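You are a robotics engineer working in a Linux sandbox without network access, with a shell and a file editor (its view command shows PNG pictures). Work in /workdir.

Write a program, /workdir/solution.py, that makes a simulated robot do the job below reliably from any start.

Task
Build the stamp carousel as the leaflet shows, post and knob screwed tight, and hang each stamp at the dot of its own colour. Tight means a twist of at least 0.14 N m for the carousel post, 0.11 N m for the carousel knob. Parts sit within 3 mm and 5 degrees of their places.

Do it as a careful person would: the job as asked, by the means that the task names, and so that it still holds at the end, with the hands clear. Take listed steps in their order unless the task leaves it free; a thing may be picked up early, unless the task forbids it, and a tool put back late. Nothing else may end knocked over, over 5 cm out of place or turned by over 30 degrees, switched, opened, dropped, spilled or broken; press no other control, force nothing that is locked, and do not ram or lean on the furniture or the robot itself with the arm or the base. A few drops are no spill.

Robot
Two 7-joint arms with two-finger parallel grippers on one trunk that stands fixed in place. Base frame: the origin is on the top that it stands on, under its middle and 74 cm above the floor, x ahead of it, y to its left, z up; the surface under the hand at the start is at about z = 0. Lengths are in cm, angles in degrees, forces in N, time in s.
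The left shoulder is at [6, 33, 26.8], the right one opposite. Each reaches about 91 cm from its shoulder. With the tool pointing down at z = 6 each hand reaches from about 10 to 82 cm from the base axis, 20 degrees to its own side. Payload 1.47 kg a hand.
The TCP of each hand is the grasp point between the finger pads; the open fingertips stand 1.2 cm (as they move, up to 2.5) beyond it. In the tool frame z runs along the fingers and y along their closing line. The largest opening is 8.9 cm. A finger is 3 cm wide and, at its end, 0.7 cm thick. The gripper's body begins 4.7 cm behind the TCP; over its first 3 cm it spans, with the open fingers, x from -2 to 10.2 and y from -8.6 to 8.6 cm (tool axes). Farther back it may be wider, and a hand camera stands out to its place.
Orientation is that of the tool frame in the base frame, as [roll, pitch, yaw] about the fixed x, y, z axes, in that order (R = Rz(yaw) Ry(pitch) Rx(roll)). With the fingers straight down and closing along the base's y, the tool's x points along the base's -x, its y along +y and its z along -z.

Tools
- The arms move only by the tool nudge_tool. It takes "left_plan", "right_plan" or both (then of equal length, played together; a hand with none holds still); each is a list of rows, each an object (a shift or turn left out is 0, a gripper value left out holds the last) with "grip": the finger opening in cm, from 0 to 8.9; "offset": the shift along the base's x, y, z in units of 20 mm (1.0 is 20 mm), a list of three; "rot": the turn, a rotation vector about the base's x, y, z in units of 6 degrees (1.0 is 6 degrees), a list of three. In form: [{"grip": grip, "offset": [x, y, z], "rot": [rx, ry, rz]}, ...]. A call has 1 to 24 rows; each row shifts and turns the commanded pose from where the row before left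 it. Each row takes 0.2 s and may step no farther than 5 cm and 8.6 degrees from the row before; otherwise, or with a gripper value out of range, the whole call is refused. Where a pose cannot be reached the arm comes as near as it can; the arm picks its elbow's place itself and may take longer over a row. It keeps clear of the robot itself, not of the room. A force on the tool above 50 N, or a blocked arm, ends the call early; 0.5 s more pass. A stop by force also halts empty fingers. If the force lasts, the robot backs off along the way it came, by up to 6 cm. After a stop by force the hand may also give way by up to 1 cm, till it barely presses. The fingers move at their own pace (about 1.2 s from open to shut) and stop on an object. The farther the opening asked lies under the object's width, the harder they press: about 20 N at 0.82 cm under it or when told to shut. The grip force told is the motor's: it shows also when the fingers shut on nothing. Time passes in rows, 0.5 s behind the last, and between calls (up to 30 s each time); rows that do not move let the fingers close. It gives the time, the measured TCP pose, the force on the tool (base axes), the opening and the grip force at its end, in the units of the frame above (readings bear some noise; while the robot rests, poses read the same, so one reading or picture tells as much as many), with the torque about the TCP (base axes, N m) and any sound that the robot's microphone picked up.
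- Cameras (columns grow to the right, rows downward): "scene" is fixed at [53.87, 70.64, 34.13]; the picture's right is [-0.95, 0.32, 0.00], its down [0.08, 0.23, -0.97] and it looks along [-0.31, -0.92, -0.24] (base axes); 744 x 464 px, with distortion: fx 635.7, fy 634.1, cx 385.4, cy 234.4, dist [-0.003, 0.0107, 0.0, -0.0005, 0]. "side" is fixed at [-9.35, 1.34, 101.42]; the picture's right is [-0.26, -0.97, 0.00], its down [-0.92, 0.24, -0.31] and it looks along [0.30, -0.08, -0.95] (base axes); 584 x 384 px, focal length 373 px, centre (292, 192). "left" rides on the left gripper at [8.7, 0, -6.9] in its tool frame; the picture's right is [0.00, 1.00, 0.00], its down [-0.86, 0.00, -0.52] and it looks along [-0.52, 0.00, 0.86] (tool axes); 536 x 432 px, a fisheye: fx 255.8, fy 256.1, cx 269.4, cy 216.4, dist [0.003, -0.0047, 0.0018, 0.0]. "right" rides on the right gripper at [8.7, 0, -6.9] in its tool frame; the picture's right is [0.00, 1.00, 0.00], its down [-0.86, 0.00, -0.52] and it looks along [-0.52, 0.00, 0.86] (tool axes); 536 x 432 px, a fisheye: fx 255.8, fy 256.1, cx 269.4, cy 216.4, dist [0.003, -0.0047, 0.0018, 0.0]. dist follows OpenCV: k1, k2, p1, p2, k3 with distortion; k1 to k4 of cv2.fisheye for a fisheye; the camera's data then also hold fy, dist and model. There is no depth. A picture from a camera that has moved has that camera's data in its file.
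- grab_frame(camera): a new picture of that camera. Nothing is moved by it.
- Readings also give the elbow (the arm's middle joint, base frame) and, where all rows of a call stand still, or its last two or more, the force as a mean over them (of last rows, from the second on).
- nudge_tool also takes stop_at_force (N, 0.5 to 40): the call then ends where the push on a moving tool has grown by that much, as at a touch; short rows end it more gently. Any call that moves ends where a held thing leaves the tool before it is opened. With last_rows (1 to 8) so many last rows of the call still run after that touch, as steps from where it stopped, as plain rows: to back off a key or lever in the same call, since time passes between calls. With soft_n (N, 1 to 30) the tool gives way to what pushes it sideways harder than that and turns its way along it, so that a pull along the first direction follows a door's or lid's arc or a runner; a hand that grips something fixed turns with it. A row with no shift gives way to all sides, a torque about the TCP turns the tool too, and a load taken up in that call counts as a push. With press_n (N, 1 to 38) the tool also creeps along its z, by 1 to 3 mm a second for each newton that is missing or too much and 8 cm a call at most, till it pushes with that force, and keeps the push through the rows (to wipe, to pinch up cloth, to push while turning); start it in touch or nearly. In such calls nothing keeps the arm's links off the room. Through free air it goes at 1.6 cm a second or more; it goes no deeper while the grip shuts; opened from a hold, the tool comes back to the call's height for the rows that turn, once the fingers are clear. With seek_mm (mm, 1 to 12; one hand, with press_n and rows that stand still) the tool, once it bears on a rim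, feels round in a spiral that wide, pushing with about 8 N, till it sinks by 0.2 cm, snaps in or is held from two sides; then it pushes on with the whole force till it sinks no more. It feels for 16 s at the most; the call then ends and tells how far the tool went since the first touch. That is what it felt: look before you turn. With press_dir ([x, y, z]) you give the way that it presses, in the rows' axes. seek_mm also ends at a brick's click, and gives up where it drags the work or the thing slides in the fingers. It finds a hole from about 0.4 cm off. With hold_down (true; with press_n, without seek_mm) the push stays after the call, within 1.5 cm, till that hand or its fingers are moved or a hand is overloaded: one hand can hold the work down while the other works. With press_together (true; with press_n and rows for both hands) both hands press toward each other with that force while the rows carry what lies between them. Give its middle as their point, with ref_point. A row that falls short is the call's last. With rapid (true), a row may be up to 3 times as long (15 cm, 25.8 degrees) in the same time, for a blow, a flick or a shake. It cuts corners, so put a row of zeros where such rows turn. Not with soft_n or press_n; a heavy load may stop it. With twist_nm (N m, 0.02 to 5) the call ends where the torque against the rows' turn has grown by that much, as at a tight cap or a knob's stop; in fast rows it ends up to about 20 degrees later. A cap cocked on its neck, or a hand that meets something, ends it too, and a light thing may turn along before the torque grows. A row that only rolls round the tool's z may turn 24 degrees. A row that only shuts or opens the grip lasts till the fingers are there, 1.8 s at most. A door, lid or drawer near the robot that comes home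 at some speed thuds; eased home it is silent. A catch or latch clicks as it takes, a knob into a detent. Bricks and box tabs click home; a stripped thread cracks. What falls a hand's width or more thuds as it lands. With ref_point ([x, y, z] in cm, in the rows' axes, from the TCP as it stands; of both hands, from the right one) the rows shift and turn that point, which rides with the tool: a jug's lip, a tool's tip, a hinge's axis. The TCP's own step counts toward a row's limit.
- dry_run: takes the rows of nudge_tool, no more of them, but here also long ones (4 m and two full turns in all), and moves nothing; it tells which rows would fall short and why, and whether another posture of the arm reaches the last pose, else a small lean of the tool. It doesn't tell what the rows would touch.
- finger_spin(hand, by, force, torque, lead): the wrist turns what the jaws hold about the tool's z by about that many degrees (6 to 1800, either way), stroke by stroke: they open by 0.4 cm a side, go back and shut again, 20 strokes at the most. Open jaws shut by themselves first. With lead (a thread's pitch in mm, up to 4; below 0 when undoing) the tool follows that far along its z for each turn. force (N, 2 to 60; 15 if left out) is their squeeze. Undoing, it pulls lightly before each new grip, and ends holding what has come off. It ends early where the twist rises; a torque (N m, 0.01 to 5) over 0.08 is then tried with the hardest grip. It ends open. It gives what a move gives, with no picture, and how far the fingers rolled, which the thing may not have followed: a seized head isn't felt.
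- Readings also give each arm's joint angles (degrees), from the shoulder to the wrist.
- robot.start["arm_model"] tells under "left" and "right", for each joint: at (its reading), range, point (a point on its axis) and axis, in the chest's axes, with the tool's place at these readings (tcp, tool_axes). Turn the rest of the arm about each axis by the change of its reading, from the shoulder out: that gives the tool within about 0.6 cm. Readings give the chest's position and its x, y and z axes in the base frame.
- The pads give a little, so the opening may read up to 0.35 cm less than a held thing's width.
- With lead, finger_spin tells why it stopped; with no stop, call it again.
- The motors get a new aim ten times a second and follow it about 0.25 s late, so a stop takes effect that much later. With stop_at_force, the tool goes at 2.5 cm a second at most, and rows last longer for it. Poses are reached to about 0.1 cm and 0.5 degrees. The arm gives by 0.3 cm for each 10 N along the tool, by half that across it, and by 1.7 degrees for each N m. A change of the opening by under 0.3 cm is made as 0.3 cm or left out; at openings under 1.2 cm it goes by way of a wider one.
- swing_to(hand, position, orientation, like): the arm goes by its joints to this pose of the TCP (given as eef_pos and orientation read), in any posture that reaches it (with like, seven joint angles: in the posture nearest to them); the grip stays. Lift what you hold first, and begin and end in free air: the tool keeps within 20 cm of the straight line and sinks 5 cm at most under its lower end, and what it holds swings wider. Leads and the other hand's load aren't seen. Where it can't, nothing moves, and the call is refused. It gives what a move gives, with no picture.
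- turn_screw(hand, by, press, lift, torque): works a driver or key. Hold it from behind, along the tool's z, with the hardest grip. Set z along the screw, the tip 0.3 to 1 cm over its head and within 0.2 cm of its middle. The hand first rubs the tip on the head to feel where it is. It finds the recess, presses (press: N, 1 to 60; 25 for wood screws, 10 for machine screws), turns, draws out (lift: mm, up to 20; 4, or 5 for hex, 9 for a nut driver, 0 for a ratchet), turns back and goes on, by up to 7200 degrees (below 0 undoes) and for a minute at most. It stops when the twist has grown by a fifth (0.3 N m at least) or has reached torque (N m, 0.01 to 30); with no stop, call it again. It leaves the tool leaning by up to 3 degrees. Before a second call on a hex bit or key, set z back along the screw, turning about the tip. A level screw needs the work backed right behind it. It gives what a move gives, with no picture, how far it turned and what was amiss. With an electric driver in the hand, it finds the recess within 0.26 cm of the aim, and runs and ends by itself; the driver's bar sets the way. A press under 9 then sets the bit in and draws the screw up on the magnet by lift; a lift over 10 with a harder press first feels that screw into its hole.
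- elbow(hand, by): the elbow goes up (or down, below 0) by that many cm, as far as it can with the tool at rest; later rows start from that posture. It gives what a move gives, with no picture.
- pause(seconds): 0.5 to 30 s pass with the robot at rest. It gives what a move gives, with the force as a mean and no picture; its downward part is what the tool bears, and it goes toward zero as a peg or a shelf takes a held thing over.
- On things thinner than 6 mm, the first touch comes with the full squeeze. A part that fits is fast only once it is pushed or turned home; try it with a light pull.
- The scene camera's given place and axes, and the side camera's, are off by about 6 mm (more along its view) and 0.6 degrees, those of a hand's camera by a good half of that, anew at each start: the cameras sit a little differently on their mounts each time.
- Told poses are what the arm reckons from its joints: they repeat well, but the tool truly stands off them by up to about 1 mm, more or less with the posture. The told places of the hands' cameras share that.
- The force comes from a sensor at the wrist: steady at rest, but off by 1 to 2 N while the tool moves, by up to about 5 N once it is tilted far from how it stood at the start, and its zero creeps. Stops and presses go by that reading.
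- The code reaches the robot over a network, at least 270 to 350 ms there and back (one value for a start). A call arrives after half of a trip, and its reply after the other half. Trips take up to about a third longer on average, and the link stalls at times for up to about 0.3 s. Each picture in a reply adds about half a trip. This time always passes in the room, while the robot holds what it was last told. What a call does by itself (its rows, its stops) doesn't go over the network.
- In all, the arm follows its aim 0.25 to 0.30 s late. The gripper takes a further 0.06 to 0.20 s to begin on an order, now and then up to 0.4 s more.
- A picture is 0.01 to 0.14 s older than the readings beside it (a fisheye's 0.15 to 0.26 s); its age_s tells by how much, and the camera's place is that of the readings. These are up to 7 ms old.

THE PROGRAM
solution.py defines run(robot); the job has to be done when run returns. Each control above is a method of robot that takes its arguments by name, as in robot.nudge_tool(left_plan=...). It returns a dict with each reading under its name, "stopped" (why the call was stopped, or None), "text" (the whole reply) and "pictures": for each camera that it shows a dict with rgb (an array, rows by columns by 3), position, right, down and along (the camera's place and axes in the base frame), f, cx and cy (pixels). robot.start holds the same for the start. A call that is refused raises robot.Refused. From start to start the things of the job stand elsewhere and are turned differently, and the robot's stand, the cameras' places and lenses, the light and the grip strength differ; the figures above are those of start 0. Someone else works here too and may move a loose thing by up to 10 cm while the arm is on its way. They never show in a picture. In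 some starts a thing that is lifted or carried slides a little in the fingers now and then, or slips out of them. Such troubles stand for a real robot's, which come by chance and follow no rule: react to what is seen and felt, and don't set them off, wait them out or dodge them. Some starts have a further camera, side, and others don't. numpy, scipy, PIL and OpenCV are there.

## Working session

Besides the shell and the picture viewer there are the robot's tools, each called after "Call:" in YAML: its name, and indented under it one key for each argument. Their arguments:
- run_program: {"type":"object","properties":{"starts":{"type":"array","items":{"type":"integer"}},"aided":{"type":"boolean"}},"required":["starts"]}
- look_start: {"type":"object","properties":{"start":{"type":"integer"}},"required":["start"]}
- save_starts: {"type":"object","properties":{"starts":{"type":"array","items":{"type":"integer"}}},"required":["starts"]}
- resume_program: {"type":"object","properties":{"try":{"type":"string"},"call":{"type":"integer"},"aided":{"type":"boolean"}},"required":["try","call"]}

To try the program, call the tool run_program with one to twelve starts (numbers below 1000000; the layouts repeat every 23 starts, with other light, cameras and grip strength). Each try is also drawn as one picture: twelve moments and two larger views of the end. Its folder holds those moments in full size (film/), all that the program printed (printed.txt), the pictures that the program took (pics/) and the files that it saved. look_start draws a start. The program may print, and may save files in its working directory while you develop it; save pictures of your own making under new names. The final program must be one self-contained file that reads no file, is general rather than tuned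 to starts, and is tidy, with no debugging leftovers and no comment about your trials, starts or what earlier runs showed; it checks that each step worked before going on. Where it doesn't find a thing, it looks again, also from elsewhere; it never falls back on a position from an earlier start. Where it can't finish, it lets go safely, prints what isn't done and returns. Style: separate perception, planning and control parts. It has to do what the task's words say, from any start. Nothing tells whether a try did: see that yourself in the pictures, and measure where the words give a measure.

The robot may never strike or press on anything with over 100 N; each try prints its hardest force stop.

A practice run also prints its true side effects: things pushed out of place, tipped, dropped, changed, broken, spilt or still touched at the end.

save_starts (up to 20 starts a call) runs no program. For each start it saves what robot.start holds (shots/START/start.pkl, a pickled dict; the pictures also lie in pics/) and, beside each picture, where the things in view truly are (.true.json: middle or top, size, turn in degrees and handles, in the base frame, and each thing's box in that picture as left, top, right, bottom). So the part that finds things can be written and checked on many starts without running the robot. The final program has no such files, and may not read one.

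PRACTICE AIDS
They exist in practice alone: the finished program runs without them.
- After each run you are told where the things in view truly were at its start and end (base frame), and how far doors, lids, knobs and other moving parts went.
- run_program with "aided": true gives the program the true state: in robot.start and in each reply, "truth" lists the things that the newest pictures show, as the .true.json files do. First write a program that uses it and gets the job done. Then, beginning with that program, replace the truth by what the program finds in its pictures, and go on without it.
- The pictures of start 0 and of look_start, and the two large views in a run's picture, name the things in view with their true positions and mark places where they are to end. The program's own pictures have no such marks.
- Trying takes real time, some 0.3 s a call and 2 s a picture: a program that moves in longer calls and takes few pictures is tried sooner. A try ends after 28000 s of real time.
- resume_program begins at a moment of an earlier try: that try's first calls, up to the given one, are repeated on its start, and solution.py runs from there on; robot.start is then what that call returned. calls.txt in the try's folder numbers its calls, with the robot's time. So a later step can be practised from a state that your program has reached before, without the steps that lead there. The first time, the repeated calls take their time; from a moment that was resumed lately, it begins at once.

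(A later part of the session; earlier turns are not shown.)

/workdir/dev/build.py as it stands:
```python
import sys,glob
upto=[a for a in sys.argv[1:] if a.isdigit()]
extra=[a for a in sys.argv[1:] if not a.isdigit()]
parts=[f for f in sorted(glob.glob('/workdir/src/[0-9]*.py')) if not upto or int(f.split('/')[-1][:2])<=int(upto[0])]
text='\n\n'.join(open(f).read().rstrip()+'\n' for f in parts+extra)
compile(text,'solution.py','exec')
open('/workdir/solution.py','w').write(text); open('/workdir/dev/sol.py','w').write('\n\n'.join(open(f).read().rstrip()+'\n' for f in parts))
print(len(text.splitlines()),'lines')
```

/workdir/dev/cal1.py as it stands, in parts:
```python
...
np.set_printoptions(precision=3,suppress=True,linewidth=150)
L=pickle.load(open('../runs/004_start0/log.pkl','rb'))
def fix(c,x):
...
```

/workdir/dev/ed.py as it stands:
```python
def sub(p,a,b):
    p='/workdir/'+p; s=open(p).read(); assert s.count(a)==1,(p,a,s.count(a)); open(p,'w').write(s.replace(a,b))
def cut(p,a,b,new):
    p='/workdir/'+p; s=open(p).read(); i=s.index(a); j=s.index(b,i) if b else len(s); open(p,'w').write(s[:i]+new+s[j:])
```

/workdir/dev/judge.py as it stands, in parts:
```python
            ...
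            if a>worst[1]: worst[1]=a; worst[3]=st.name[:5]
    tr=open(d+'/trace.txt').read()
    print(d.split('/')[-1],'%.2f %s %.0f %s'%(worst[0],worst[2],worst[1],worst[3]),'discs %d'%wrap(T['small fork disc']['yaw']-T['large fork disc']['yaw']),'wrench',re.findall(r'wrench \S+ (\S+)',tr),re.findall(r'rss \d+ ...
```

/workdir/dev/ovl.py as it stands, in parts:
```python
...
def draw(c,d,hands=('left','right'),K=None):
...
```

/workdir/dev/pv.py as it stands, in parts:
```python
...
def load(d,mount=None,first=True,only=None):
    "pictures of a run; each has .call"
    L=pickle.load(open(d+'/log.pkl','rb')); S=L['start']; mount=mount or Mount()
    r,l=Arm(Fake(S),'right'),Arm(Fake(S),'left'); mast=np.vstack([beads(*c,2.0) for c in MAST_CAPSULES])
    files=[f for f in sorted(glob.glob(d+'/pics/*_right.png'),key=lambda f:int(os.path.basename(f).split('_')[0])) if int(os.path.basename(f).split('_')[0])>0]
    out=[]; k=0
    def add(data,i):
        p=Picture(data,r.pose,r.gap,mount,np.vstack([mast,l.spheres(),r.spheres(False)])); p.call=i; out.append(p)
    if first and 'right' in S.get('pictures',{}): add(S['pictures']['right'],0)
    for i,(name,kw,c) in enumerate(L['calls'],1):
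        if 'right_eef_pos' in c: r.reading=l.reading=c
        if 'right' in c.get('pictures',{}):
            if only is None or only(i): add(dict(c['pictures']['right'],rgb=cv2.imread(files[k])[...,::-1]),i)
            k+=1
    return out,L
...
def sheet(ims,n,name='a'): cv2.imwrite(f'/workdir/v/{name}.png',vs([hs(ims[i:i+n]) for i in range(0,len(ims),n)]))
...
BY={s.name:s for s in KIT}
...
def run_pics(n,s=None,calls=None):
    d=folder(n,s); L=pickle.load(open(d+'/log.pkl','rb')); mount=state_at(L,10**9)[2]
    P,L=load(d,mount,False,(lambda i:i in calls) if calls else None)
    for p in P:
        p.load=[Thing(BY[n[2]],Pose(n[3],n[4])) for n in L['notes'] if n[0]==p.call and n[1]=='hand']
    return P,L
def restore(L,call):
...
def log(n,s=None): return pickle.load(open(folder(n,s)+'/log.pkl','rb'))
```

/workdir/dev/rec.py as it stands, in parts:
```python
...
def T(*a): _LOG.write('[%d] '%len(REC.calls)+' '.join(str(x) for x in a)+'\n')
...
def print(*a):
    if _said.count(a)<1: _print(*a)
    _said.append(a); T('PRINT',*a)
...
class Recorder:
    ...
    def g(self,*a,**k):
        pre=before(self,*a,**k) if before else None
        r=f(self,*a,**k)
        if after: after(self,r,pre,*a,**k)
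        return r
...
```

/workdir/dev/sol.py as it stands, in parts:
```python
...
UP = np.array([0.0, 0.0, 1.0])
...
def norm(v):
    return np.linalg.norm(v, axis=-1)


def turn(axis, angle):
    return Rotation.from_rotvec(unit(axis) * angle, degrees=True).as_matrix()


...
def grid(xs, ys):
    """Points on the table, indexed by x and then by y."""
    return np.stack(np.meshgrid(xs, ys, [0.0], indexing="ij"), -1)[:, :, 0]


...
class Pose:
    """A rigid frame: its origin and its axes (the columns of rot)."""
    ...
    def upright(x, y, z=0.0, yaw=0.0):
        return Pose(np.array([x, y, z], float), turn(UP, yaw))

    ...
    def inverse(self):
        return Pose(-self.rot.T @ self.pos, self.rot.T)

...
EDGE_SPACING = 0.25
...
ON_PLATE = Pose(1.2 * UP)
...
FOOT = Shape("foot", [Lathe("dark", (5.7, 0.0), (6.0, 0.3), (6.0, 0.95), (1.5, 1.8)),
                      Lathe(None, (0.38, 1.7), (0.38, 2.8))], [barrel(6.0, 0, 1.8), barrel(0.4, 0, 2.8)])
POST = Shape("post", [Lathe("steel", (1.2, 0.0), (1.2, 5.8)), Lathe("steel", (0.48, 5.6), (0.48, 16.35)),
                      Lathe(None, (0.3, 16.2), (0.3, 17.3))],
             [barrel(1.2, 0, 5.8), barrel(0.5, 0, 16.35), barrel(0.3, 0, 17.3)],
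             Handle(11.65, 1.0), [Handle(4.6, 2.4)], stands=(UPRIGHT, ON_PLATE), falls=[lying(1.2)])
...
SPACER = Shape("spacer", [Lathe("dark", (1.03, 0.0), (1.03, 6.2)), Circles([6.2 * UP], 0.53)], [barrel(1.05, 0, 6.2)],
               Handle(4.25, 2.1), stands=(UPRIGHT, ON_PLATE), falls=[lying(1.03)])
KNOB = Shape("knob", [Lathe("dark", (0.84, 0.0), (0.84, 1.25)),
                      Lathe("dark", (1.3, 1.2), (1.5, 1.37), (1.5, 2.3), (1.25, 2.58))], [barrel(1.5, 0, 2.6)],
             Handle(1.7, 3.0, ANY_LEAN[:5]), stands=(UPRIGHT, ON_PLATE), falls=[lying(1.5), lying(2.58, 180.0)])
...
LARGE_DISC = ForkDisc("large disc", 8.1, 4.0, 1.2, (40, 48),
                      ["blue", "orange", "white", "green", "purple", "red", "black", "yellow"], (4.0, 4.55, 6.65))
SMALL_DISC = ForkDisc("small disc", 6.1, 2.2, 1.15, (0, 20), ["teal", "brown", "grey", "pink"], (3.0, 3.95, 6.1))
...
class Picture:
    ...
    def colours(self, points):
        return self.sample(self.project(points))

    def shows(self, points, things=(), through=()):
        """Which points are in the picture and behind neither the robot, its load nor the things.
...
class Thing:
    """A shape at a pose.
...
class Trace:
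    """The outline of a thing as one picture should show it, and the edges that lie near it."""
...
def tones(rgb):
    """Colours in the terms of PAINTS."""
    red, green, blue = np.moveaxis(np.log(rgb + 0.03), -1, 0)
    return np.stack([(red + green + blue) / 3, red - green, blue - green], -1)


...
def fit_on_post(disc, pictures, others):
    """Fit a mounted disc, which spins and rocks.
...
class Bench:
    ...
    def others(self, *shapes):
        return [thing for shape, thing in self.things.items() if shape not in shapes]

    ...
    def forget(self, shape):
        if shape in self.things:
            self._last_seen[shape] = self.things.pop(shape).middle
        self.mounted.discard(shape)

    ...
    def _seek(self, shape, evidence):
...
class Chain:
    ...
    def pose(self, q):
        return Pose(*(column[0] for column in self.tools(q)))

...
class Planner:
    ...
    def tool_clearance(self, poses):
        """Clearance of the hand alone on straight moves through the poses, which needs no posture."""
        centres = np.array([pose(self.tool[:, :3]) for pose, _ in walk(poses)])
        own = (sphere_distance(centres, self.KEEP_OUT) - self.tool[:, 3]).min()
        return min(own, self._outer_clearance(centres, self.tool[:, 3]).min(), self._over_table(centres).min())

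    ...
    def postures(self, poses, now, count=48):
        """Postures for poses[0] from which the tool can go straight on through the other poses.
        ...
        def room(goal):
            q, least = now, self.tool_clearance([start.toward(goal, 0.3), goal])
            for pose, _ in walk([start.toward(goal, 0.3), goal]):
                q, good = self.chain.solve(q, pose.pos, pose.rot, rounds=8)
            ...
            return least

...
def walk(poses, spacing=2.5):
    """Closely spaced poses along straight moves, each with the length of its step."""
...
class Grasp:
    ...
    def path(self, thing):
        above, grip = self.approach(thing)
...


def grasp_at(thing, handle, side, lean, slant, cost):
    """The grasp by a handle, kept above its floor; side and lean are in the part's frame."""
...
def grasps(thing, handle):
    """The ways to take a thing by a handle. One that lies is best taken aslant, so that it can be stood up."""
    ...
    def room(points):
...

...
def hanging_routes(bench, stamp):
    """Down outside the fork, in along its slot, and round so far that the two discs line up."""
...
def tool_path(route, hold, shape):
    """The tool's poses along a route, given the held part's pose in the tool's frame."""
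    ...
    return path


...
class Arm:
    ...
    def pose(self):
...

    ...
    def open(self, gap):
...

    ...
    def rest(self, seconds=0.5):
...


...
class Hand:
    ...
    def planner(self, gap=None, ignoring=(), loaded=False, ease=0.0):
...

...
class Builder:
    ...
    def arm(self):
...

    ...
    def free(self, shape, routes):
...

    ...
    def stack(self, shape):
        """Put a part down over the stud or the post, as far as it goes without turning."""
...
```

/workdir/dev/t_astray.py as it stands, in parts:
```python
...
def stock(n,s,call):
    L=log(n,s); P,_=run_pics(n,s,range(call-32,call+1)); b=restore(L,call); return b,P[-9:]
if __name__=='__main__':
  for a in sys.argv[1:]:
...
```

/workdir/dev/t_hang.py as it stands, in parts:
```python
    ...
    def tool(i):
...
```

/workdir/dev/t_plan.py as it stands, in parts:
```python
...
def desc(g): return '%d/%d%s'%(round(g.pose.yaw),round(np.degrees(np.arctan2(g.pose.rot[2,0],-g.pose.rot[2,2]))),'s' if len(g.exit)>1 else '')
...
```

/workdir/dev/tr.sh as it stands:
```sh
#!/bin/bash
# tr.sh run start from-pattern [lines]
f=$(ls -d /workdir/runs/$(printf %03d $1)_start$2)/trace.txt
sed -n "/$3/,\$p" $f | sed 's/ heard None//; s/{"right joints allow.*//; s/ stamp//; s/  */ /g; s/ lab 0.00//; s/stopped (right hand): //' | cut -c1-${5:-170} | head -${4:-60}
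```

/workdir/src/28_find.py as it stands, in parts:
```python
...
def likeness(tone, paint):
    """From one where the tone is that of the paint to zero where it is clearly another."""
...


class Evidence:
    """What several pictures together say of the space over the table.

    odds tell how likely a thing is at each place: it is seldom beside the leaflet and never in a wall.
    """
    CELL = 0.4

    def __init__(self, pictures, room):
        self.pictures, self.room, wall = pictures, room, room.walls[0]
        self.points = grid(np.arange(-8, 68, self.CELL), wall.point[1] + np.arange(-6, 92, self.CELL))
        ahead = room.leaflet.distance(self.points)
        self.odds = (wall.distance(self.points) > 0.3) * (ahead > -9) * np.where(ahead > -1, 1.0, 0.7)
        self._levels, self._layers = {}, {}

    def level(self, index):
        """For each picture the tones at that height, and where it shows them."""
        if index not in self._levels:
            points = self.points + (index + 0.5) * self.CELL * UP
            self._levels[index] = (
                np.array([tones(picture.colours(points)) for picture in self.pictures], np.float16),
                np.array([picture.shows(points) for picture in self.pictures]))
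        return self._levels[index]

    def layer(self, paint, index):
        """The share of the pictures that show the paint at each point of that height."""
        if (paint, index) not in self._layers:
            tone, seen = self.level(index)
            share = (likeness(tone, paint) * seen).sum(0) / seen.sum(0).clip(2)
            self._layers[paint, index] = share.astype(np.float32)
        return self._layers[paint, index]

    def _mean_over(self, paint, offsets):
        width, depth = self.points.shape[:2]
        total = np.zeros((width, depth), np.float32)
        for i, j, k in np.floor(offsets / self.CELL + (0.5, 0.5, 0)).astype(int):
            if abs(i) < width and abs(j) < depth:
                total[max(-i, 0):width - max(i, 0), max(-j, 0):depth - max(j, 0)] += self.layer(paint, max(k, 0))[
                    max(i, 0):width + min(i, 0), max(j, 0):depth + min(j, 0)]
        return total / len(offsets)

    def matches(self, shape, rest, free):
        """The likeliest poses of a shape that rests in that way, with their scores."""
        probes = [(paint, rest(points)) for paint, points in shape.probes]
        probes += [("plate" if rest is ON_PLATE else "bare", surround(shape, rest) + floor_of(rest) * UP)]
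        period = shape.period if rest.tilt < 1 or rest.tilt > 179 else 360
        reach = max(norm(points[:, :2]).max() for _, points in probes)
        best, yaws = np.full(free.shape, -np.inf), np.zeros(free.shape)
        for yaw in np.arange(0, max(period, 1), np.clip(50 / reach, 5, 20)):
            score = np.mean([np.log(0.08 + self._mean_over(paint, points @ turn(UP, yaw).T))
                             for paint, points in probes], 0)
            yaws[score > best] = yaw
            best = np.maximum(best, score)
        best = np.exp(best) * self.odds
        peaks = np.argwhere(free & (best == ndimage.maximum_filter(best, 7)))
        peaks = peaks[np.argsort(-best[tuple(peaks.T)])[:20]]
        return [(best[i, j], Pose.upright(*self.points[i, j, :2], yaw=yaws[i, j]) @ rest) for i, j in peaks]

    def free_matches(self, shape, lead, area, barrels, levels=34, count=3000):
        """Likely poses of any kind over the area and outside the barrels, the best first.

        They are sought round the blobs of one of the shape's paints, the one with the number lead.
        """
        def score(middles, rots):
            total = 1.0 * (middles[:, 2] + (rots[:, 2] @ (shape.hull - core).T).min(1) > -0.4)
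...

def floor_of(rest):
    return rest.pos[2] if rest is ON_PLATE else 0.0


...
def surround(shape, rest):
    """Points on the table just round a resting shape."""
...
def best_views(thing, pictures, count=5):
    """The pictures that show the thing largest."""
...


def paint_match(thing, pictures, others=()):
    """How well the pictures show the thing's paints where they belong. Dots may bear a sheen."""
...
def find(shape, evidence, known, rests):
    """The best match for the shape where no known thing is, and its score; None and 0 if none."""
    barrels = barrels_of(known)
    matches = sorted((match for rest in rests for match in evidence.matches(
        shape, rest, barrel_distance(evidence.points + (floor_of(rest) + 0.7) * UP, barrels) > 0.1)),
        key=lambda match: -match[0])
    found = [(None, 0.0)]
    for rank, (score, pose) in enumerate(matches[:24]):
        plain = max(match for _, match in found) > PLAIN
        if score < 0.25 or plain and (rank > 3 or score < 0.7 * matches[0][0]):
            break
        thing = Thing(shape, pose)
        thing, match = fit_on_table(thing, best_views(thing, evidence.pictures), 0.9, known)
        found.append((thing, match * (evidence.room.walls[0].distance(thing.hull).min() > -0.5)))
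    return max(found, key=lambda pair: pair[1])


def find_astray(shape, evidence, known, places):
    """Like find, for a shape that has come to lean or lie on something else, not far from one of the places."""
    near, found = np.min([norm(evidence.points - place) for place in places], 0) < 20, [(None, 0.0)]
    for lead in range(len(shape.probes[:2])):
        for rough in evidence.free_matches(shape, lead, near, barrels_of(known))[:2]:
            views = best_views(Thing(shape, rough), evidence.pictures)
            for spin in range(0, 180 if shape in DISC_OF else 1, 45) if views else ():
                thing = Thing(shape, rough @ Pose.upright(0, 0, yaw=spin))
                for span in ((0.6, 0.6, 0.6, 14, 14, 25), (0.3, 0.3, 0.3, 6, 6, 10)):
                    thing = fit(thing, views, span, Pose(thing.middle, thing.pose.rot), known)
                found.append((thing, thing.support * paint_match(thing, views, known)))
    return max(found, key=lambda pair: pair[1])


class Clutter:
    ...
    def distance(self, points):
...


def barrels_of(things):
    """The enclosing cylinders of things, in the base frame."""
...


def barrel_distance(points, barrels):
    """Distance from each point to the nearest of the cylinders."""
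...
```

View /workdir/v/a.png

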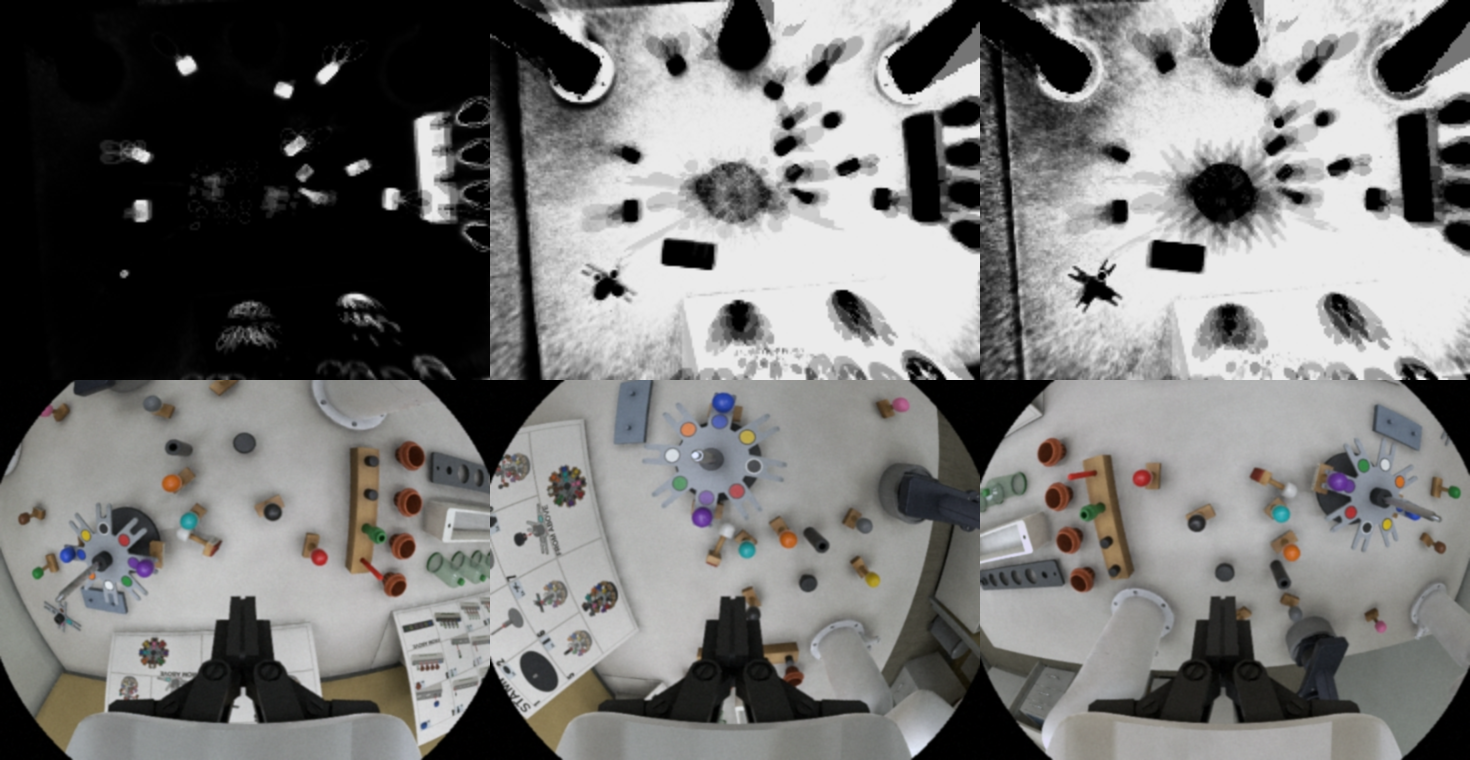

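```bash
cd /workdir/dev; cat > e.py <<'E'
from ed import *
cut('src/28_find.py','    CELL = 0.4\n','    def level(self','''    CELL, LEVELS = 0.4, 50

    def __init__(self, pictures, room):
        self.pictures, self.wall = pictures, room.walls[0]
        self.points = grid(np.arange(-8, 68, self.CELL), self.wall.point[1] + np.arange(-6, 92, self.CELL))
        ahead = room.leaflet.distance(self.points)
        self.odds = (self.wall.distance(self.points) > 0.3) * (ahead > -9) * np.where(ahead > -1, 1.0, 0.7)
        self._levels, self._layers = {}, {}

''')
cut('src/28_find.py','    def layer(self','def floor_of','''    def layer(self, paint, index):
        """The share of the pictures that show the paint at each point of that height. Broad wood is no stamp's."""
        if (paint, index) not in self._layers:
            tone, seen = self.level(index)
            share = ((likeness(tone, paint) * seen).sum(0) / seen.sum(0).clip(2)).astype(np.float32)
            self._layers[paint, index] = ndimage.white_tophat(share, 9) if paint == "wood" else share
        return self._layers[paint, index]

    def vacant(self, things):
        """Which cells of the space are outside the things."""
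        cells = np.ones((*self.points.shape[:2], self.LEVELS), bool)
        heights = (np.arange(self.LEVELS)[:, None] + 0.5) * self.CELL * UP
        for thing in things:
            near = norm((self.points - thing.middle)[..., :2]) < norm((thing.hull - thing.middle)[:, :2]).max() + 1.5
            cells[near] &= barrel_distance(self.points[near][:, None] + heights, barrels_of([thing])) > 0.1
        return cells

    def _mean_over(self, paint, offsets, vacant):
        width, depth = self.points.shape[:2]
        total = np.zeros((width, depth), np.float32)
        for i, j, k in np.floor(offsets / self.CELL + (0.5, 0.5, 0)).astype(int).clip((-99, -99, 0), None):
            source = np.s_[max(i, 0):width + min(i, 0), max(j, 0):depth + min(j, 0)]
            target = np.s_[max(-i, 0):width - max(i, 0), max(-j, 0):depth - max(j, 0)]
            total[target] += self.layer(paint, k)[source] * (1 if vacant is None else vacant[source][..., k])
        return total / len(offsets)

    def matches(self, shape, rest, vacant):
        """The likeliest poses of a shape that rests in that way in the vacant cells, with their scores."""
        probes = [(paint, rest(points), vacant) for paint, points in shape.probes]
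        probes += [("plate" if rest is ON_PLATE else "bare", surround(shape, rest) + floor_of(rest) * UP, None)]
        period = shape.period if rest.tilt < 1 or rest.tilt > 179 else 360
        reach = max(norm(points[:, :2]).max() for _, points, _ in probes)
        best, yaws = np.full(self.odds.shape, -np.inf), np.zeros(self.odds.shape)
        for yaw in np.arange(0, max(period, 1), np.clip(50 / reach, 5, 20)):
            score = np.mean([np.log(0.08 + self._mean_over(paint, points @ turn(UP, yaw).T, cells))
                             for paint, points, cells in probes], 0)
            yaws[score > best] = yaw
            best = np.maximum(best, score)
        best = np.exp(best) * self.odds
        peaks = np.argwhere(best == ndimage.maximum_filter(best, 7))
        peaks = peaks[np.argsort(-best[tuple(peaks.T)])[:20]]
        return [(best[i, j], Pose.upright(*self.points[i, j, :2], yaw=yaws[i, j]) @ rest) for i, j in peaks]

    def free_matches(self, shape, lead, vacant, count=3000):
        """Likely poses of any kind in the vacant cells, the best first.

        They are sought round the blobs of one of the shape's paints, the one with the number lead.
        """
        def score(middles, rots):
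            total = 1.0 * (middles[:, 2] + (rots[:, 2] @ (shape.hull - core).T).min(1) > -0.4)
            for (_, points), volume in zip(shape.probes, volumes):
                cells = (middles[:, None] + (points - core) @ rots.transpose(0, 2, 1) - corner) / self.CELL
                total *= 0.08 + ndimage.map_coordinates(volume, np.moveaxis(cells, -1, 0), order=1).mean(1)
            return total

        corner, core = self.points[0, 0] + self.CELL / 2 * UP, shape.probes[lead][1].mean(0)
        volumes = [np.stack([self.layer(paint, k) for k in range(vacant.shape[2])], -1) for paint, _ in shape.probes]
        volumes[lead] = (volumes[lead] - 2 * ndimage.uniform_filter(volumes[lead], 13, mode="constant")).clip(0)
        volumes = [volume * vacant for volume in volumes]
        dense, rng, matches = ndimage.uniform_filter(volumes[lead], 3), np.random.default_rng(0), []
        peaks = np.argwhere((dense == ndimage.maximum_filter(dense, 9)) & (dense > 0.15))
        for peak in peaks[np.argsort(-dense[tuple(peaks.T)])[:15]]:
            middles, rots = corner + peak * self.CELL, np.eye(3)
            for shift, angle in ((0.6, 180), (0.3, 20), (0.15, 10)):
                turns = Rotation.from_rotvec(rng.normal(0, angle, (count, 3)), degrees=True).as_matrix()
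                middles = np.resize(middles, (count, 3)) + rng.normal(0, shift, (count, 3))
                rots = turns @ np.resize(rots, turns.shape)
                scores = score(middles, rots)
                best = np.argsort(-scores)[:40]
                middles, rots = middles[best], rots[best]
            matches.append((scores.max(), Pose(middles[0] - rots[0] @ core, rots[0])))
        return [pose for _, pose in sorted(matches, key=lambda match: -match[0])]


''')
cut('src/28_find.py','    barrels = barrels_of(known)\n    matches','    found = [(None, 0.0)]\n    for rank','''    vacant = evidence.vacant(known)
    matches = sorted((match for rest in rests for match in evidence.matches(shape, rest, vacant)), key=lambda m: -m[0])
''')
sub('src/28_find.py','evidence.room.walls[0]','evidence.wall')
sub('src/28_find.py','''    near, found = np.min([norm(evidence.points - place) for place in places], 0) < 20, [(None, 0.0)]
''','''    near = (np.min([norm(evidence.points - place) for place in places], 0) < 20) & (evidence.odds > 0)
    vacant, found = evidence.vacant(known)[..., :34] & near[..., None], [(None, 0.0)]
''')
sub('src/28_find.py','lead, near, barrels_of(known))','lead, vacant)')
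E
python3 e.py; cd ..; python3 dev/build.py dev/rec.py; cd dev; cat > t_lying.py <<'E'
from pv import *
import re
NAME={'carousel post':POST,'spacer tube':SPACER,'carousel knob':KNOB}
def cases():
    for d in sorted(glob.glob('/workdir/runs/03*')):
        n,s=map(int,re.findall(r'(\d+)_start(\d+)',d)[0]); 
        if not os.path.exists(d+'/log.pkl'): continue
        L=None; seen=[]
        for line in open(d+'/trace.txt'):
            m=re.match(r'\[(\d+)\] stock: missing (\[.*?\]) lying (\[.*?\])',line)
            if m and (m[2]!='[]' or m[3]!='[]'):
                L=L or log(n,s); call=int(m[1]); T={t['name']:t for _,_,c in L['calls'][max(call-26,0):call] for t in c.get('truth',[])}
                for k,t in T.items():
                    sh=BY.get(k.replace('knob ','')) or NAME.get(k)
                    if sh and t.get('tilt',0)>20 and all(norm(np.array(t['centre'])-c)>.5 for c in seen):
                        seen.append(np.array(t['centre'])); yield n,s,call,sh.name,t['centre'],t['tilt']
if __name__=='__main__':
    if not os.path.exists('/tmp/cases.pkl'): pickle.dump(list(cases()),open('/tmp/cases.pkl','wb'))
    C=pickle.load(open('/tmp/cases.pkl','rb'))
    if len(sys.argv)<2: print(len(C)); sys.exit()
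    from t_astray import stock
    for n,s,call,name,c,tilt in C[int(sys.argv[1])::2]:
        b,P=stock(n,s,call); B=b.bench; sh=BY[name]; B.forget(sh); B._last_seen[sh]=np.array(c)+(4,4,0); t0=time.time(); B._seek(sh,Evidence(P,B.room)); t=B.things.get(sh)
        print(n,s,call,name,c,tilt,'->','NONE' if t is None else '%.2f tilt %.0f score %.2f'%(norm(t.middle-c),t.pose.tilt,t.support*paint_match(t,best_views(t,P),B.others(sh))),'%.0fs'%(time.time()-t0))
E
python3 t_lying.py; python3 t_lying.py 0 & python3 t_lying.py 1; wait
```

```text
2540 lines
34
Still running in the background as job /tmp/bash_jobs.1000/9343be2fdf90 (pid 6864).
```

```bash
cd /workdir; dev/tr.sh 35 38 "hang the grey" 150 175 | grep -v "^\[[0-9]*\] mounted .* True rel \[ *-\?0.0" | head -110
```

```text
[495] ===== hang the grey cpu 97 clock 1241.3
[499] refit grey True d [-0.02 0.04 0. ] yaw 2.7 tilt 0.0 sup 0.51 paint 1.08 lab 0.61
[499] take grey [ 15.76 -24.99 0. ] y-111.7 t0.0 side 0 lean 40 w 2.2 exit 1
[504] REFUSED swing_to it found no way there; nothing moved
[508] inhand grey d [-0.02 0.05 0.02] [-0.87 -0.48 0.95] sup 0.62
[508] refit small disc False d [0. 0. 0.] yaw 0.0 tilt 0.0 sup 0.75 paint 0.23
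[511] inhand grey d [ 0.02 0.03 -0.02] [-0.37 -0. 0.38] sup 0.72
[512] refit small disc False d [0. 0. 0.] yaw 0.0 tilt 0.0 sup 0.75 paint 0.27
[512] PRINT Trying to hang the grey: the carousel is no longer in its place.
[515] inhand grey d [-0.05 0.04 0.05] [-4.45 -1.96 5.19] sup 0.63
[518] inhand grey d [ 0.11 0.03 -0.11] [-2.63 -0.75 2.9 ] sup 0.66
[521] inhand grey d [ 0.04 0.03 -0.04] [-0.28 -0.52 0.34] sup 0.63
[524] inhand grey d [-0.1 0.03 0.1 ] [-1.32 0.99 1.33] sup 0.57
[525] ~ swing_to the held thing left the tool; the commanded pose heard thud [24.57, -27.52, 26.49] [0.3, -0.2, 0.3] {'head pan, tilt': [-51.8, 61.0]}
[525] PRINT Trying to hang the grey: the part slipped out of the fingers.
[552] stock: missing [] lying ['grey'] changed [('grey stamp', '[ 36.17 -39.83 0.95] y177.6 t88.0')] leaflet 50.0
[557] refit grey True d [-0.15 0.01 -0. ] yaw -0.5 tilt 88.0 sup 0.71 paint 0.67 lab 3.13
[557] take grey [ 36.02 -39.81 0.95] y177.1 t88.0 side 180 lean 60 w 3.0 exit 1
[565] inhand grey d [ 0.02 -0.04 -0.01] [-3.42 1.47 1.71] sup 0.48
[565] refit small disc True d [-0.04 0.05 -0.06] yaw 0.3 tilt 0.5 sup 0.74 paint 0.97
[569] release grey off [-0.03 -0.11 0.07] F [ 0.2 -0.2 0.2]
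[573] refit small disc True d [ 0.01 -0.02 -0.01] yaw -3.1 tilt 0.3 sup 0.70 paint 1.02
[580] PRINT Trying to hang the grey: the grey stamp hangs off its place.
[585] refit small disc True d [-0.05 -0.08 -0.03] yaw 0.1 tilt 0.1 sup 0.71 paint 0.83
[585] take grey [ 32.26 -47.46 12.36] y58.2 t0.8 side 0 lean 0 w 2.2 exit 3
[594] inhand grey d [-0. 0.03 -0.03] [-0.09 0.16 -0.13] sup 0.65
[594] refit small disc False d [0. 0. 0.] yaw 0.0 tilt 0.1 sup 0.71 paint 0.41
[597] inhand grey d [-0. -0.01 0.06] [ 0.1 -0.69 -0.5 ] sup 0.70
[598] refit small disc True d [ 0.02 -0.05 -0.04] yaw 0.2 tilt 0.4 sup 0.76 paint 0.84
[602] release grey off [ 0.04 0.02 -0.02] F [ 0.2 -0.6 0.7]
[606] refit small disc True d [-0.03 0.01 -0.01] yaw 0.1 tilt 0.3 sup 0.67 paint 0.89
[606] mounted grey True rel [ 0. -0. -0.] [-0.08 -1.87 0.36] sup 0.53 paint 1.02
[606] ===== hang the brown cpu 129 clock 1478.0
[610] refit brown True d [-0.04 0.01 0. ] yaw -0.1 tilt 0.0 sup 0.66 paint 1.03 lab 3.65
[610] take brown [ 26.37 -85.56 0. ] y-82.5 t0.0 side 165 lean -40 w 2.2 exit 1
[618] inhand brown d [-0.04 0.02 -0.05] [0.13 1.74 0.22] sup 0.59
[618] refit small disc False d [0. 0. 0.] yaw 0.0 tilt 0.3 sup 0.67 paint 0.63
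[621] inhand brown d [-0.04 0.03 -0.04] [-1.02 -2.2 -0.77] sup 0.58
[622] refit small disc True d [0.01 0.1 0.08] yaw 0.1 tilt 0.6 sup 0.57 paint 0.45
[626] release brown off [-0.04 0. 0.07] F [ 0.2 -0.5 0.5]
[630] refit small disc True d [-0.01 -0.02 0.02] yaw -0.3 tilt 0.5 sup 0.73 paint 0.73
[630] ===== hang the pink cpu 130 clock 1518.9
[634] refit pink True d [-0.04 -0.02 0. ] yaw -0.0 tilt 0.0 sup 0.71 paint 0.94 lab 1.02
[634] take pink [ 10.28 -67.41 0. ] y154.3 t0.0 side 180 lean 0 w 2.2 exit 1
[642] inhand pink d [-0. 0. -0.02] [ 0.09 -0.49 0.33] sup 0.69
[642] refit small disc True d [-0.02 -0.04 -0.11] yaw 0.2 tilt 0.1 sup 0.73 paint 0.55
[646] release pink off [-0.11 -0.04 0.05] F [ 0.2 -0.4 0.6]
[650] refit small disc True d [-0.03 0.02 0.01] yaw 0.3 tilt 0.3 sup 0.71 paint 0.78
[650] ===== inspect the discs cpu 132 clock 1554.2
[674] ===== hang the red cpu 137 clock 1589.8
[678] refit large disc False d [0. 0. 0.] yaw 0.0 tilt 0.2 sup 0.68 paint 0.45
[682] refit large disc True d [-0.01 0.02 -0.04] yaw 0.0 tilt 0.0 sup 0.55 paint 0.57
[682] mounted red True rel [-0.14 0.23 0.02] [ -0.21 0.44 -23.81] sup 0.69 paint 0.91
[682] take red [ 28.38 -44.75 3.37] y75.2 t0.4 side -15 lean -55 w 2.2 exit 3
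[688] ~ nudge_tool stopped in row 5 (right hand): the force on the tool changed by as muc [28.21, -40.94, 15.37] [0.1, -0.5, -0.2] {'head pan, tilt': [-51.8, 61.0]}
[692] inhand red d [ 0.05 -0.03 0.03] [-0.41 0.65 -0.55] sup 0.49
[694] ~ nudge_tool stopped in row 19 (right hand): the force on the tool changed by as mu [36.21, -30.76, 7.9] [0.0, -0.6, 0.7] {'head pan, tilt': [-51.8, 61.0]}
[694] release red off [-0.06 -0.02 0.15] F [ 0. -0.6 0.7]
[695] PRINT Trying to hang the red: the arm has no free way there.
[699] refit red True d [-0.07 0.25 0. ] yaw -3.4 tilt 0.0 sup 0.70 paint 1.03 lab 1.24
[699] take red [ 35.93 -31.25 0. ] y86.6 t0.0 side 180 lean 0 w 2.2 exit 1
[706] inhand red d [ 0. 0.02 -0.11] [-0.08 -0.03 -0.53] sup 0.70
[708] ~ nudge_tool stopped in row 20 (right hand): the force on the tool changed by as mu [36.04, -31.49, 7.53] [0.4, -0.4, 0.6] {'head pan, tilt': [-51.8, 61.0]}
[708] release red off [0.02 0.05 0.09] F [ 0.4 -0.4 0.6]
[709] PRINT Trying to hang the red: the arm has no free way there.
[713] refit red True d [0.06 0.05 0. ] yaw -0.4 tilt 0.0 sup 0.71 paint 1.06 lab 1.57
[713] take red [ 36.06 -31.45 0. ] y44.6 t0.0 side 180 lean 0 w 2.2 exit 1
[720] inhand red d [-0. 0.01 -0.06] [-0.03 0.51 -0.05] sup 0.66
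[722] ~ nudge_tool stopped in row 20 (right hand): the force on the tool changed by as mu [36.06, -23.52, 7.57] [0.2, -0.3, 0.7] {'head pan, tilt': [-51.8, 61.0]}
[722] release red off [ 0.07 -0.01 0.08] F [ 0.2 -0.3 0.7]
[723] PRINT Trying to hang the red: the arm has no free way there.
[727] refit red True d [0.1 0.03 0. ] yaw 0.2 tilt 0.0 sup 0.70 paint 1.03 lab 1.90
[727] take red [ 36.1 -23.47 0. ] y45.2 t0.0 side 180 lean 0 w 2.2 exit 1
[734] inhand red d [ 0. -0.01 -0.11] [ 0.16 0.6 -0.19] sup 0.65
[736] ~ nudge_tool stopped in row 21 (right hand): the force on the tool changed by as mu [36.07, -23.54, 7.52] [0.1, 0.0, 0.5] {'head pan, tilt': [-51.8, 61.0]}
[736] release red off [ 0.09 -0.06 0.09] F [0.1 0. 0.5]
[737] PRINT Trying to hang the red: the arm has no free way there.
[741] refit red True d [ 0.09 -0.01 0. ] yaw 0.3 tilt 0.0 sup 0.66 paint 1.07 lab 2.23
[741] take red [ 36.09 -23.51 0. ] y45.3 t0.0 side 180 lean 0 w 2.2 exit 1
[748] inhand red d [-0. 0.02 -0.14] [-0.05 0.04 -0.05] sup 0.67
[750] ~ nudge_tool stopped in row 20 (right hand): the force on the tool changed by as mu [36.05, -23.49, 7.51] [0.1, -0.4, 0.7] {'head pan, tilt': [-51.8, 61.0]}
[750] release red off [0.02 0.04 0.1 ] F [ 0.1 -0.4 0.7]
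[751] PRINT Trying to hang the red: the arm has no free way there.
[755] refit red True d [0.05 0.04 0. ] yaw -0.6 tilt 0.0 sup 0.66 paint 1.07 lab 2.56
[755] take red [ 36.05 -23.46 0. ] y44.4 t0.0 side 180 lean 0 w 2.2 exit 1
[762] inhand red d [ 0. 0.01 -0.11] [-0.03 0.28 -0.26] sup 0.71
[764] ~ nudge_tool stopped in row 20 (right hand): the force on the tool changed by as mu [36.04, -23.46, 7.5] [0.1, -0.7, 0.7] {'head pan, tilt': [-51.8, 61.0]}
[764] release red off [0.04 0.08 0.07] F [ 0.1 -0.7 0.7]
[765] PRINT Trying to hang the red: the arm has no free way there.
[769] refit red True d [0.04 0.09 0. ] yaw 0.1 tilt 0.0 sup 0.71 paint 1.03 lab 2.90
[769] take red [ 36.04 -23.41 0. ] y45.1 t0.0 side 180 lean 0 w 2.2 exit 1
[776] inhand red d [ 0. 0.02 -0.1 ] [-0.07 0.34 0.2 ] sup 0.67
[778] ~ nudge_tool stopped in row 20 (right hand): the force on the tool changed by as mu [36.04, -23.51, 7.53] [0.0, -0.1, 0.4] {'head pan, tilt': [-51.8, 61.0]}
[778] release red off [0.02 0.03 0.09] F [ 0. -0.1 0.4]
[779] PRINT Trying to hang the red: the arm has no free way there.
[783] refit red True d [0. 0.04 0. ] yaw 0.2 tilt 0.0 sup 0.67 paint 1.06 lab 3.23
[783] take red [ 36. -23.46 0. ] y45.2 t0.0 side 180 lean 0 w 2.2 exit 1
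[790] inhand red d [-0. -0.01 -0.15] [ 0.24 -0.11 -0.78] sup 0.69
[792] ~ nudge_tool stopped in row 20 (right hand): the force on the tool changed by as mu [36.04, -23.49, 7.53] [0.0, -0.7, 0.3] {'head pan, tilt': [-51.8, 61.0]}
[792] release red off [0.04 0.01 0.13] F [ 0. -0.7 0.3]
[793] PRINT Trying to hang the red: the arm has no free way there.
[793] ===== inspect the discs cpu 171 clock 1852.5
[818] mounted brown True rel [ 0.31 -0.02 0.03] [ 0.02 0.8 -5.95] sup 0.66 paint 0.70
[818] mounted pink False rel [-0.03 0.13 0.02] [0.22 0.2 0.03] sup 0.69 paint 0.31
[818] mounted grey True rel [0.94 0. 0.07] [ 0.15 -4.03 5.11] sup 0.58 paint 0.90
[818] mounted purple True rel [0.14 0.1 0.01] [-0.1 -0.18 -0.19] sup 0.68 paint 0.85
[818] mounted blue True rel [0.14 0.03 0.01] [-0.67 -0.1 -2.53] sup 0.66 paint 0.84
[818] mounted black True rel [ 0.36 -0.03 -0. ] [ 0.13 0.34 -2.06] sup 0.57 paint 0.88
[818] ===== hang the teal cpu 175 clock 1890.3
[822] refit small disc True d [-0.04 0.04 -0.07] yaw -0.2 tilt 0.5 sup 0.73 paint 0.90
```

```bash
cat /tmp/bash_jobs.1000/9343be2fdf90/stdout
```

```text
2540 lines
34
```

```bash
cd /workdir/dev; cat > t2.py <<'E'
from t_why import *
L=log(35,38); b=restore(L,696); B=b.bench; sh=BY['red stamp']; B.mounted.discard(sh); B.things[sh]=Thing(sh,Pose.upright(35.9,-31.25,0,86.6))
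R=hanging_routes(B,sh); print(B.things[FOOT].pose.pos,R[0][-1].pos,R[0][-1].yaw,len(b.free(sh,R)),B.room.walls[0].point)
t=B.things[sh]
for h in t.handles:
    pl=b.hand.planner(h.width+h.spare,[sh]); G=grasps(t,replace(h,slants=(1,)))
    c=np.array([pl.tool_clearance(tool_path(R[0],g.pose.inverse(),sh)) for g in G])
    print([(desc(G[i]),round(c[i],1),len(pl.postures(tool_path(R[0],G[i].pose.inverse(),sh),b.arm.joints))) for i in np.argsort(-c)[:14]])
E
python3 t2.py; cat /tmp/bash_jobs.1000/9343be2fdf90/stdout
```

```text
[ 29.59 -50.99   0.  ] [ 28.57 -44.55   3.35] 99.01181586042941 1 [ 25.  -89.5   0. ]
[('0/-20', np.float64(-0.0), 0), ('45/-55', np.float64(-0.1), 0), ('-135/55', np.float64(-0.1), 0), ('30/-40', np.float64(-0.1), 0), ('-150/40', np.float64(-0.1), 0), ('150/40', np.float64(-0.2), 0), ('-30/-40', np.float64(-0.2), 0), ('135/55', np.float64(-0.2), 0), ('-45/-55', np.float64(-0.2), 0), ('0/-40', np.float64(-0.2), 0), ('180/40', np.float64(-0.2), 0), ('0/-55', np.float64(-0.2), 0), ('180/55', np.float64(-0.2), 0), ('-150/55', np.float64(-0.2), 0)]
[('38/-25', np.float64(-0.4), 0), ('-142/25', np.float64(-0.4), 0), ('-150/25', np.float64(-0.4), 0), ('30/-25', np.float64(-0.4), 0), ('142/25', np.float64(-0.4), 0), ('-38/-25', np.float64(-0.4), 0), ('23/-25', np.float64(-0.4), 0), ('-158/25', np.float64(-0.4), 0), ('-30/-25', np.float64(-0.4), 0), ('150/25', np.float64(-0.4), 0), ('-165/25', np.float64(-0.4), 0), ('15/-25', np.float64(-0.4), 0), ('158/25', np.float64(-0.4), 0), ('-23/-25', np.float64(-0.4), 0)]
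2540 lines
34
```

```bash
cd /workdir/dev; cat >> t2.py <<'E'
h=sh.handle; pl=b.hand.planner(h.width+h.spare,[sh]); print('disc tilt',B.things[LARGE_DISC].pose.tilt)
for lean in (-20,-40,-55):
    g=grasp_at(t,h,0,lean,1,0); P=[p for p,_ in walk(tool_path(R[0],g.pose.inverse(),sh))]; C=np.array([p(pl.tool[:,:3]) for p in P])
    out=[]
    for o in B.others(sh):
        d=barrel_distance(C,barrels_of([o]))-pl.tool[:,3]; i,j=np.unravel_index(d.argmin(),d.shape)
        if d.min()<1: out.append((o.shape.name,round(d.min(),2),int(i),pl.tool[j]))
    print(lean,out,'clutter',(B.clutter.distance(C)-.5-pl.tool[:,3]).min())
E
python3 t2.py | tail -4; cat /tmp/bash_jobs.1000/9343be2fdf90/stdout
```

```text
disc tilt 0.039835065755159244
-20 [('large disc', np.float64(0.62), 6, array([1.1 , 2.38, 1.89, 0.5 ])), ('purple stamp', np.float64(0.78), 6, array([-1.1 ,  2.38,  1.89,  0.5 ])), ('black stamp', np.float64(0.54), 6, array([-1.1 , -2.38,  1.89,  0.5 ])), ('small disc', np.float64(0.85), 6, array([ 0. ,  0. , -6.8,  2.3])), ('grey stamp', np.float64(0.27), 4, array([-1.1 ,  2.38,  0.79,  0.5 ])), ('pink stamp', np.float64(0.3), 4, array([-1.1 , -2.38,  0.79,  0.5 ]))] clutter 15.509125656449037
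-40 [('large disc', np.float64(0.64), 6, array([1.1 , 2.38, 1.89, 0.5 ])), ('purple stamp', np.float64(0.85), 6, array([-1.1 ,  2.38,  1.89,  0.5 ])), ('black stamp', np.float64(0.64), 6, array([-1.1 , -2.38,  1.89,  0.5 ])), ('grey stamp', np.float64(0.11), 4, array([-1.1 ,  2.38,  1.89,  0.5 ])), ('pink stamp', np.float64(0.13), 4, array([-1.1 , -2.38,  1.89,  0.5 ]))] clutter 14.24635080663626
-55 [('large disc', np.float64(0.59), 6, array([1.1 , 2.38, 1.89, 0.5 ])), ('black stamp', np.float64(0.81), 6, array([ 0.  , -2.38,  1.89,  0.5 ])), ('grey stamp', np.float64(0.07), 4, array([-1.1 ,  2.38,  1.89,  0.5 ])), ('pink stamp', np.float64(0.1), 4, array([-1.1 , -2.38,  1.89,  0.5 ]))] clutter 12.596574653859689
2540 lines
34
```

```bash
cd /workdir/dev; cat > t2.py <<'E'
from t_why import *
P,L=run_pics(35,38,[508,511,594,618,678]); ims=[]
for p in P:
    b=restore(L,p.call); B=b.bench; d=B.things[LARGE_DISC if p.call>650 else SMALL_DISC]; o=[t for t in B.others(d.shape) if t.shape not in [l.shape for l in p.load]]
    f=fit_on_post(d,[p],o); print(p.call,f.support,paint_match(f,[p],o),len(Trace(f,p,o,1).points)*EDGE_SPACING)
    for paint,pts in d.shape.probes:
        q=f.pose(pts); s=p.shows(q,[f,*o],[x for x in d.shape.solids if x.paint in(paint,'sheet')])
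        if s.any(): T=tones(p.colours(q[s])); print('   ',paint,s.sum(),T.mean(0),likeness(T,paint).mean().round(2))
    ims.append(draw(p,[f],o,1.3,300,f.middle))
sheet(ims,5)
E
python3 t2.py;  cat /tmp/bash_jobs.1000/9343be2fdf90/stdout; grep -c "disc False" ../runs/03[345]*/trace.txt | tr '\n' ' ' | sed 's/..\/runs\///g; s/.trace.txt//g'; grep -h "PRINT Trying" ../runs/03[345]*/trace.txt | sed 's/.*: //; s/the [a-z]* stamp/the stamp/' | sort | uniq -c | sort -rn
```

```text
508 0.554916476992729 0.2359844260915185 23.0
    sheet 8 [-0.82 -0.03  0.03] 0.34
    dark 3 [-2.07  0.03 -0.06] 0.66
    grey 1 [-1.01 -0.03  0.02] 0.0
511 0.7293941241269223 1.0399888577642413 13.0
    sheet 3 [-0.46 -0.05  0.04] 0.96
594 0.7012746831458349 0.46345466804779967 13.75
    sheet 1 [-0.85 -0.03  0.04] 0.08
    dark 2 [-2.13  0.05 -0.1 ] 0.5
618 0.6319952967220479 0.6160386223489697 23.0
    sheet 5 [-1.01 -0.3   0.04] 0.21
    dark 5 [-2.02  0.   -0.02] 0.76
678 0.4807565127003883 0.5587363212043277 44.0
    sheet 10 [-0.66 -0.01  0.09] 0.35
    dark 8 [-2.    0.04 -0.06] 0.73
    green 1 [-0.77 -0.28 -0.21] 0.03
    red 1 [-0.92  0.57  0.01] 0.45
2540 lines
34
033_start11:2 033_start15:1 033_start17:1 033_start22:1 033_start23:2 033_start28:3 033_start29:1 033_start7:3 034_start24:0 034_start25:5 034_start26:2 034_start27:3 034_start31:6 034_start32:2 034_start33:3 034_start35:3 034_start36:0 034_start37:3 034_start39:6 034_start41:0 035_start24:2 035_start30:5 035_start34:3 035_start38:7 035_start40:3 035_start41:0 035_start42:1 035_start43:1 035_start44:3 035_start45:0      55 the arm has no free way there.
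     13 the part slipped out of the fingers.
     11 the stamp hangs off its place.
      4 the stamp is nowhere to be seen.
      3 the fingers did not find the large disc.
      3 the fingers did not find the knob.
      3 the carousel is no longer in its place.
      2 the stamp met something on its way in.
      2 the fingers did not find the stamp.
      1 the stamp is no longer in its place.
      1 the stamp does not go down into its fork.
      1 the spacer can't be moved to a free spot.
      1 the post is no longer in its place.
      1 the post does not take the twist.
      1 the post does not go down to its seat.
      1 the fingers did not find the small disc.
```

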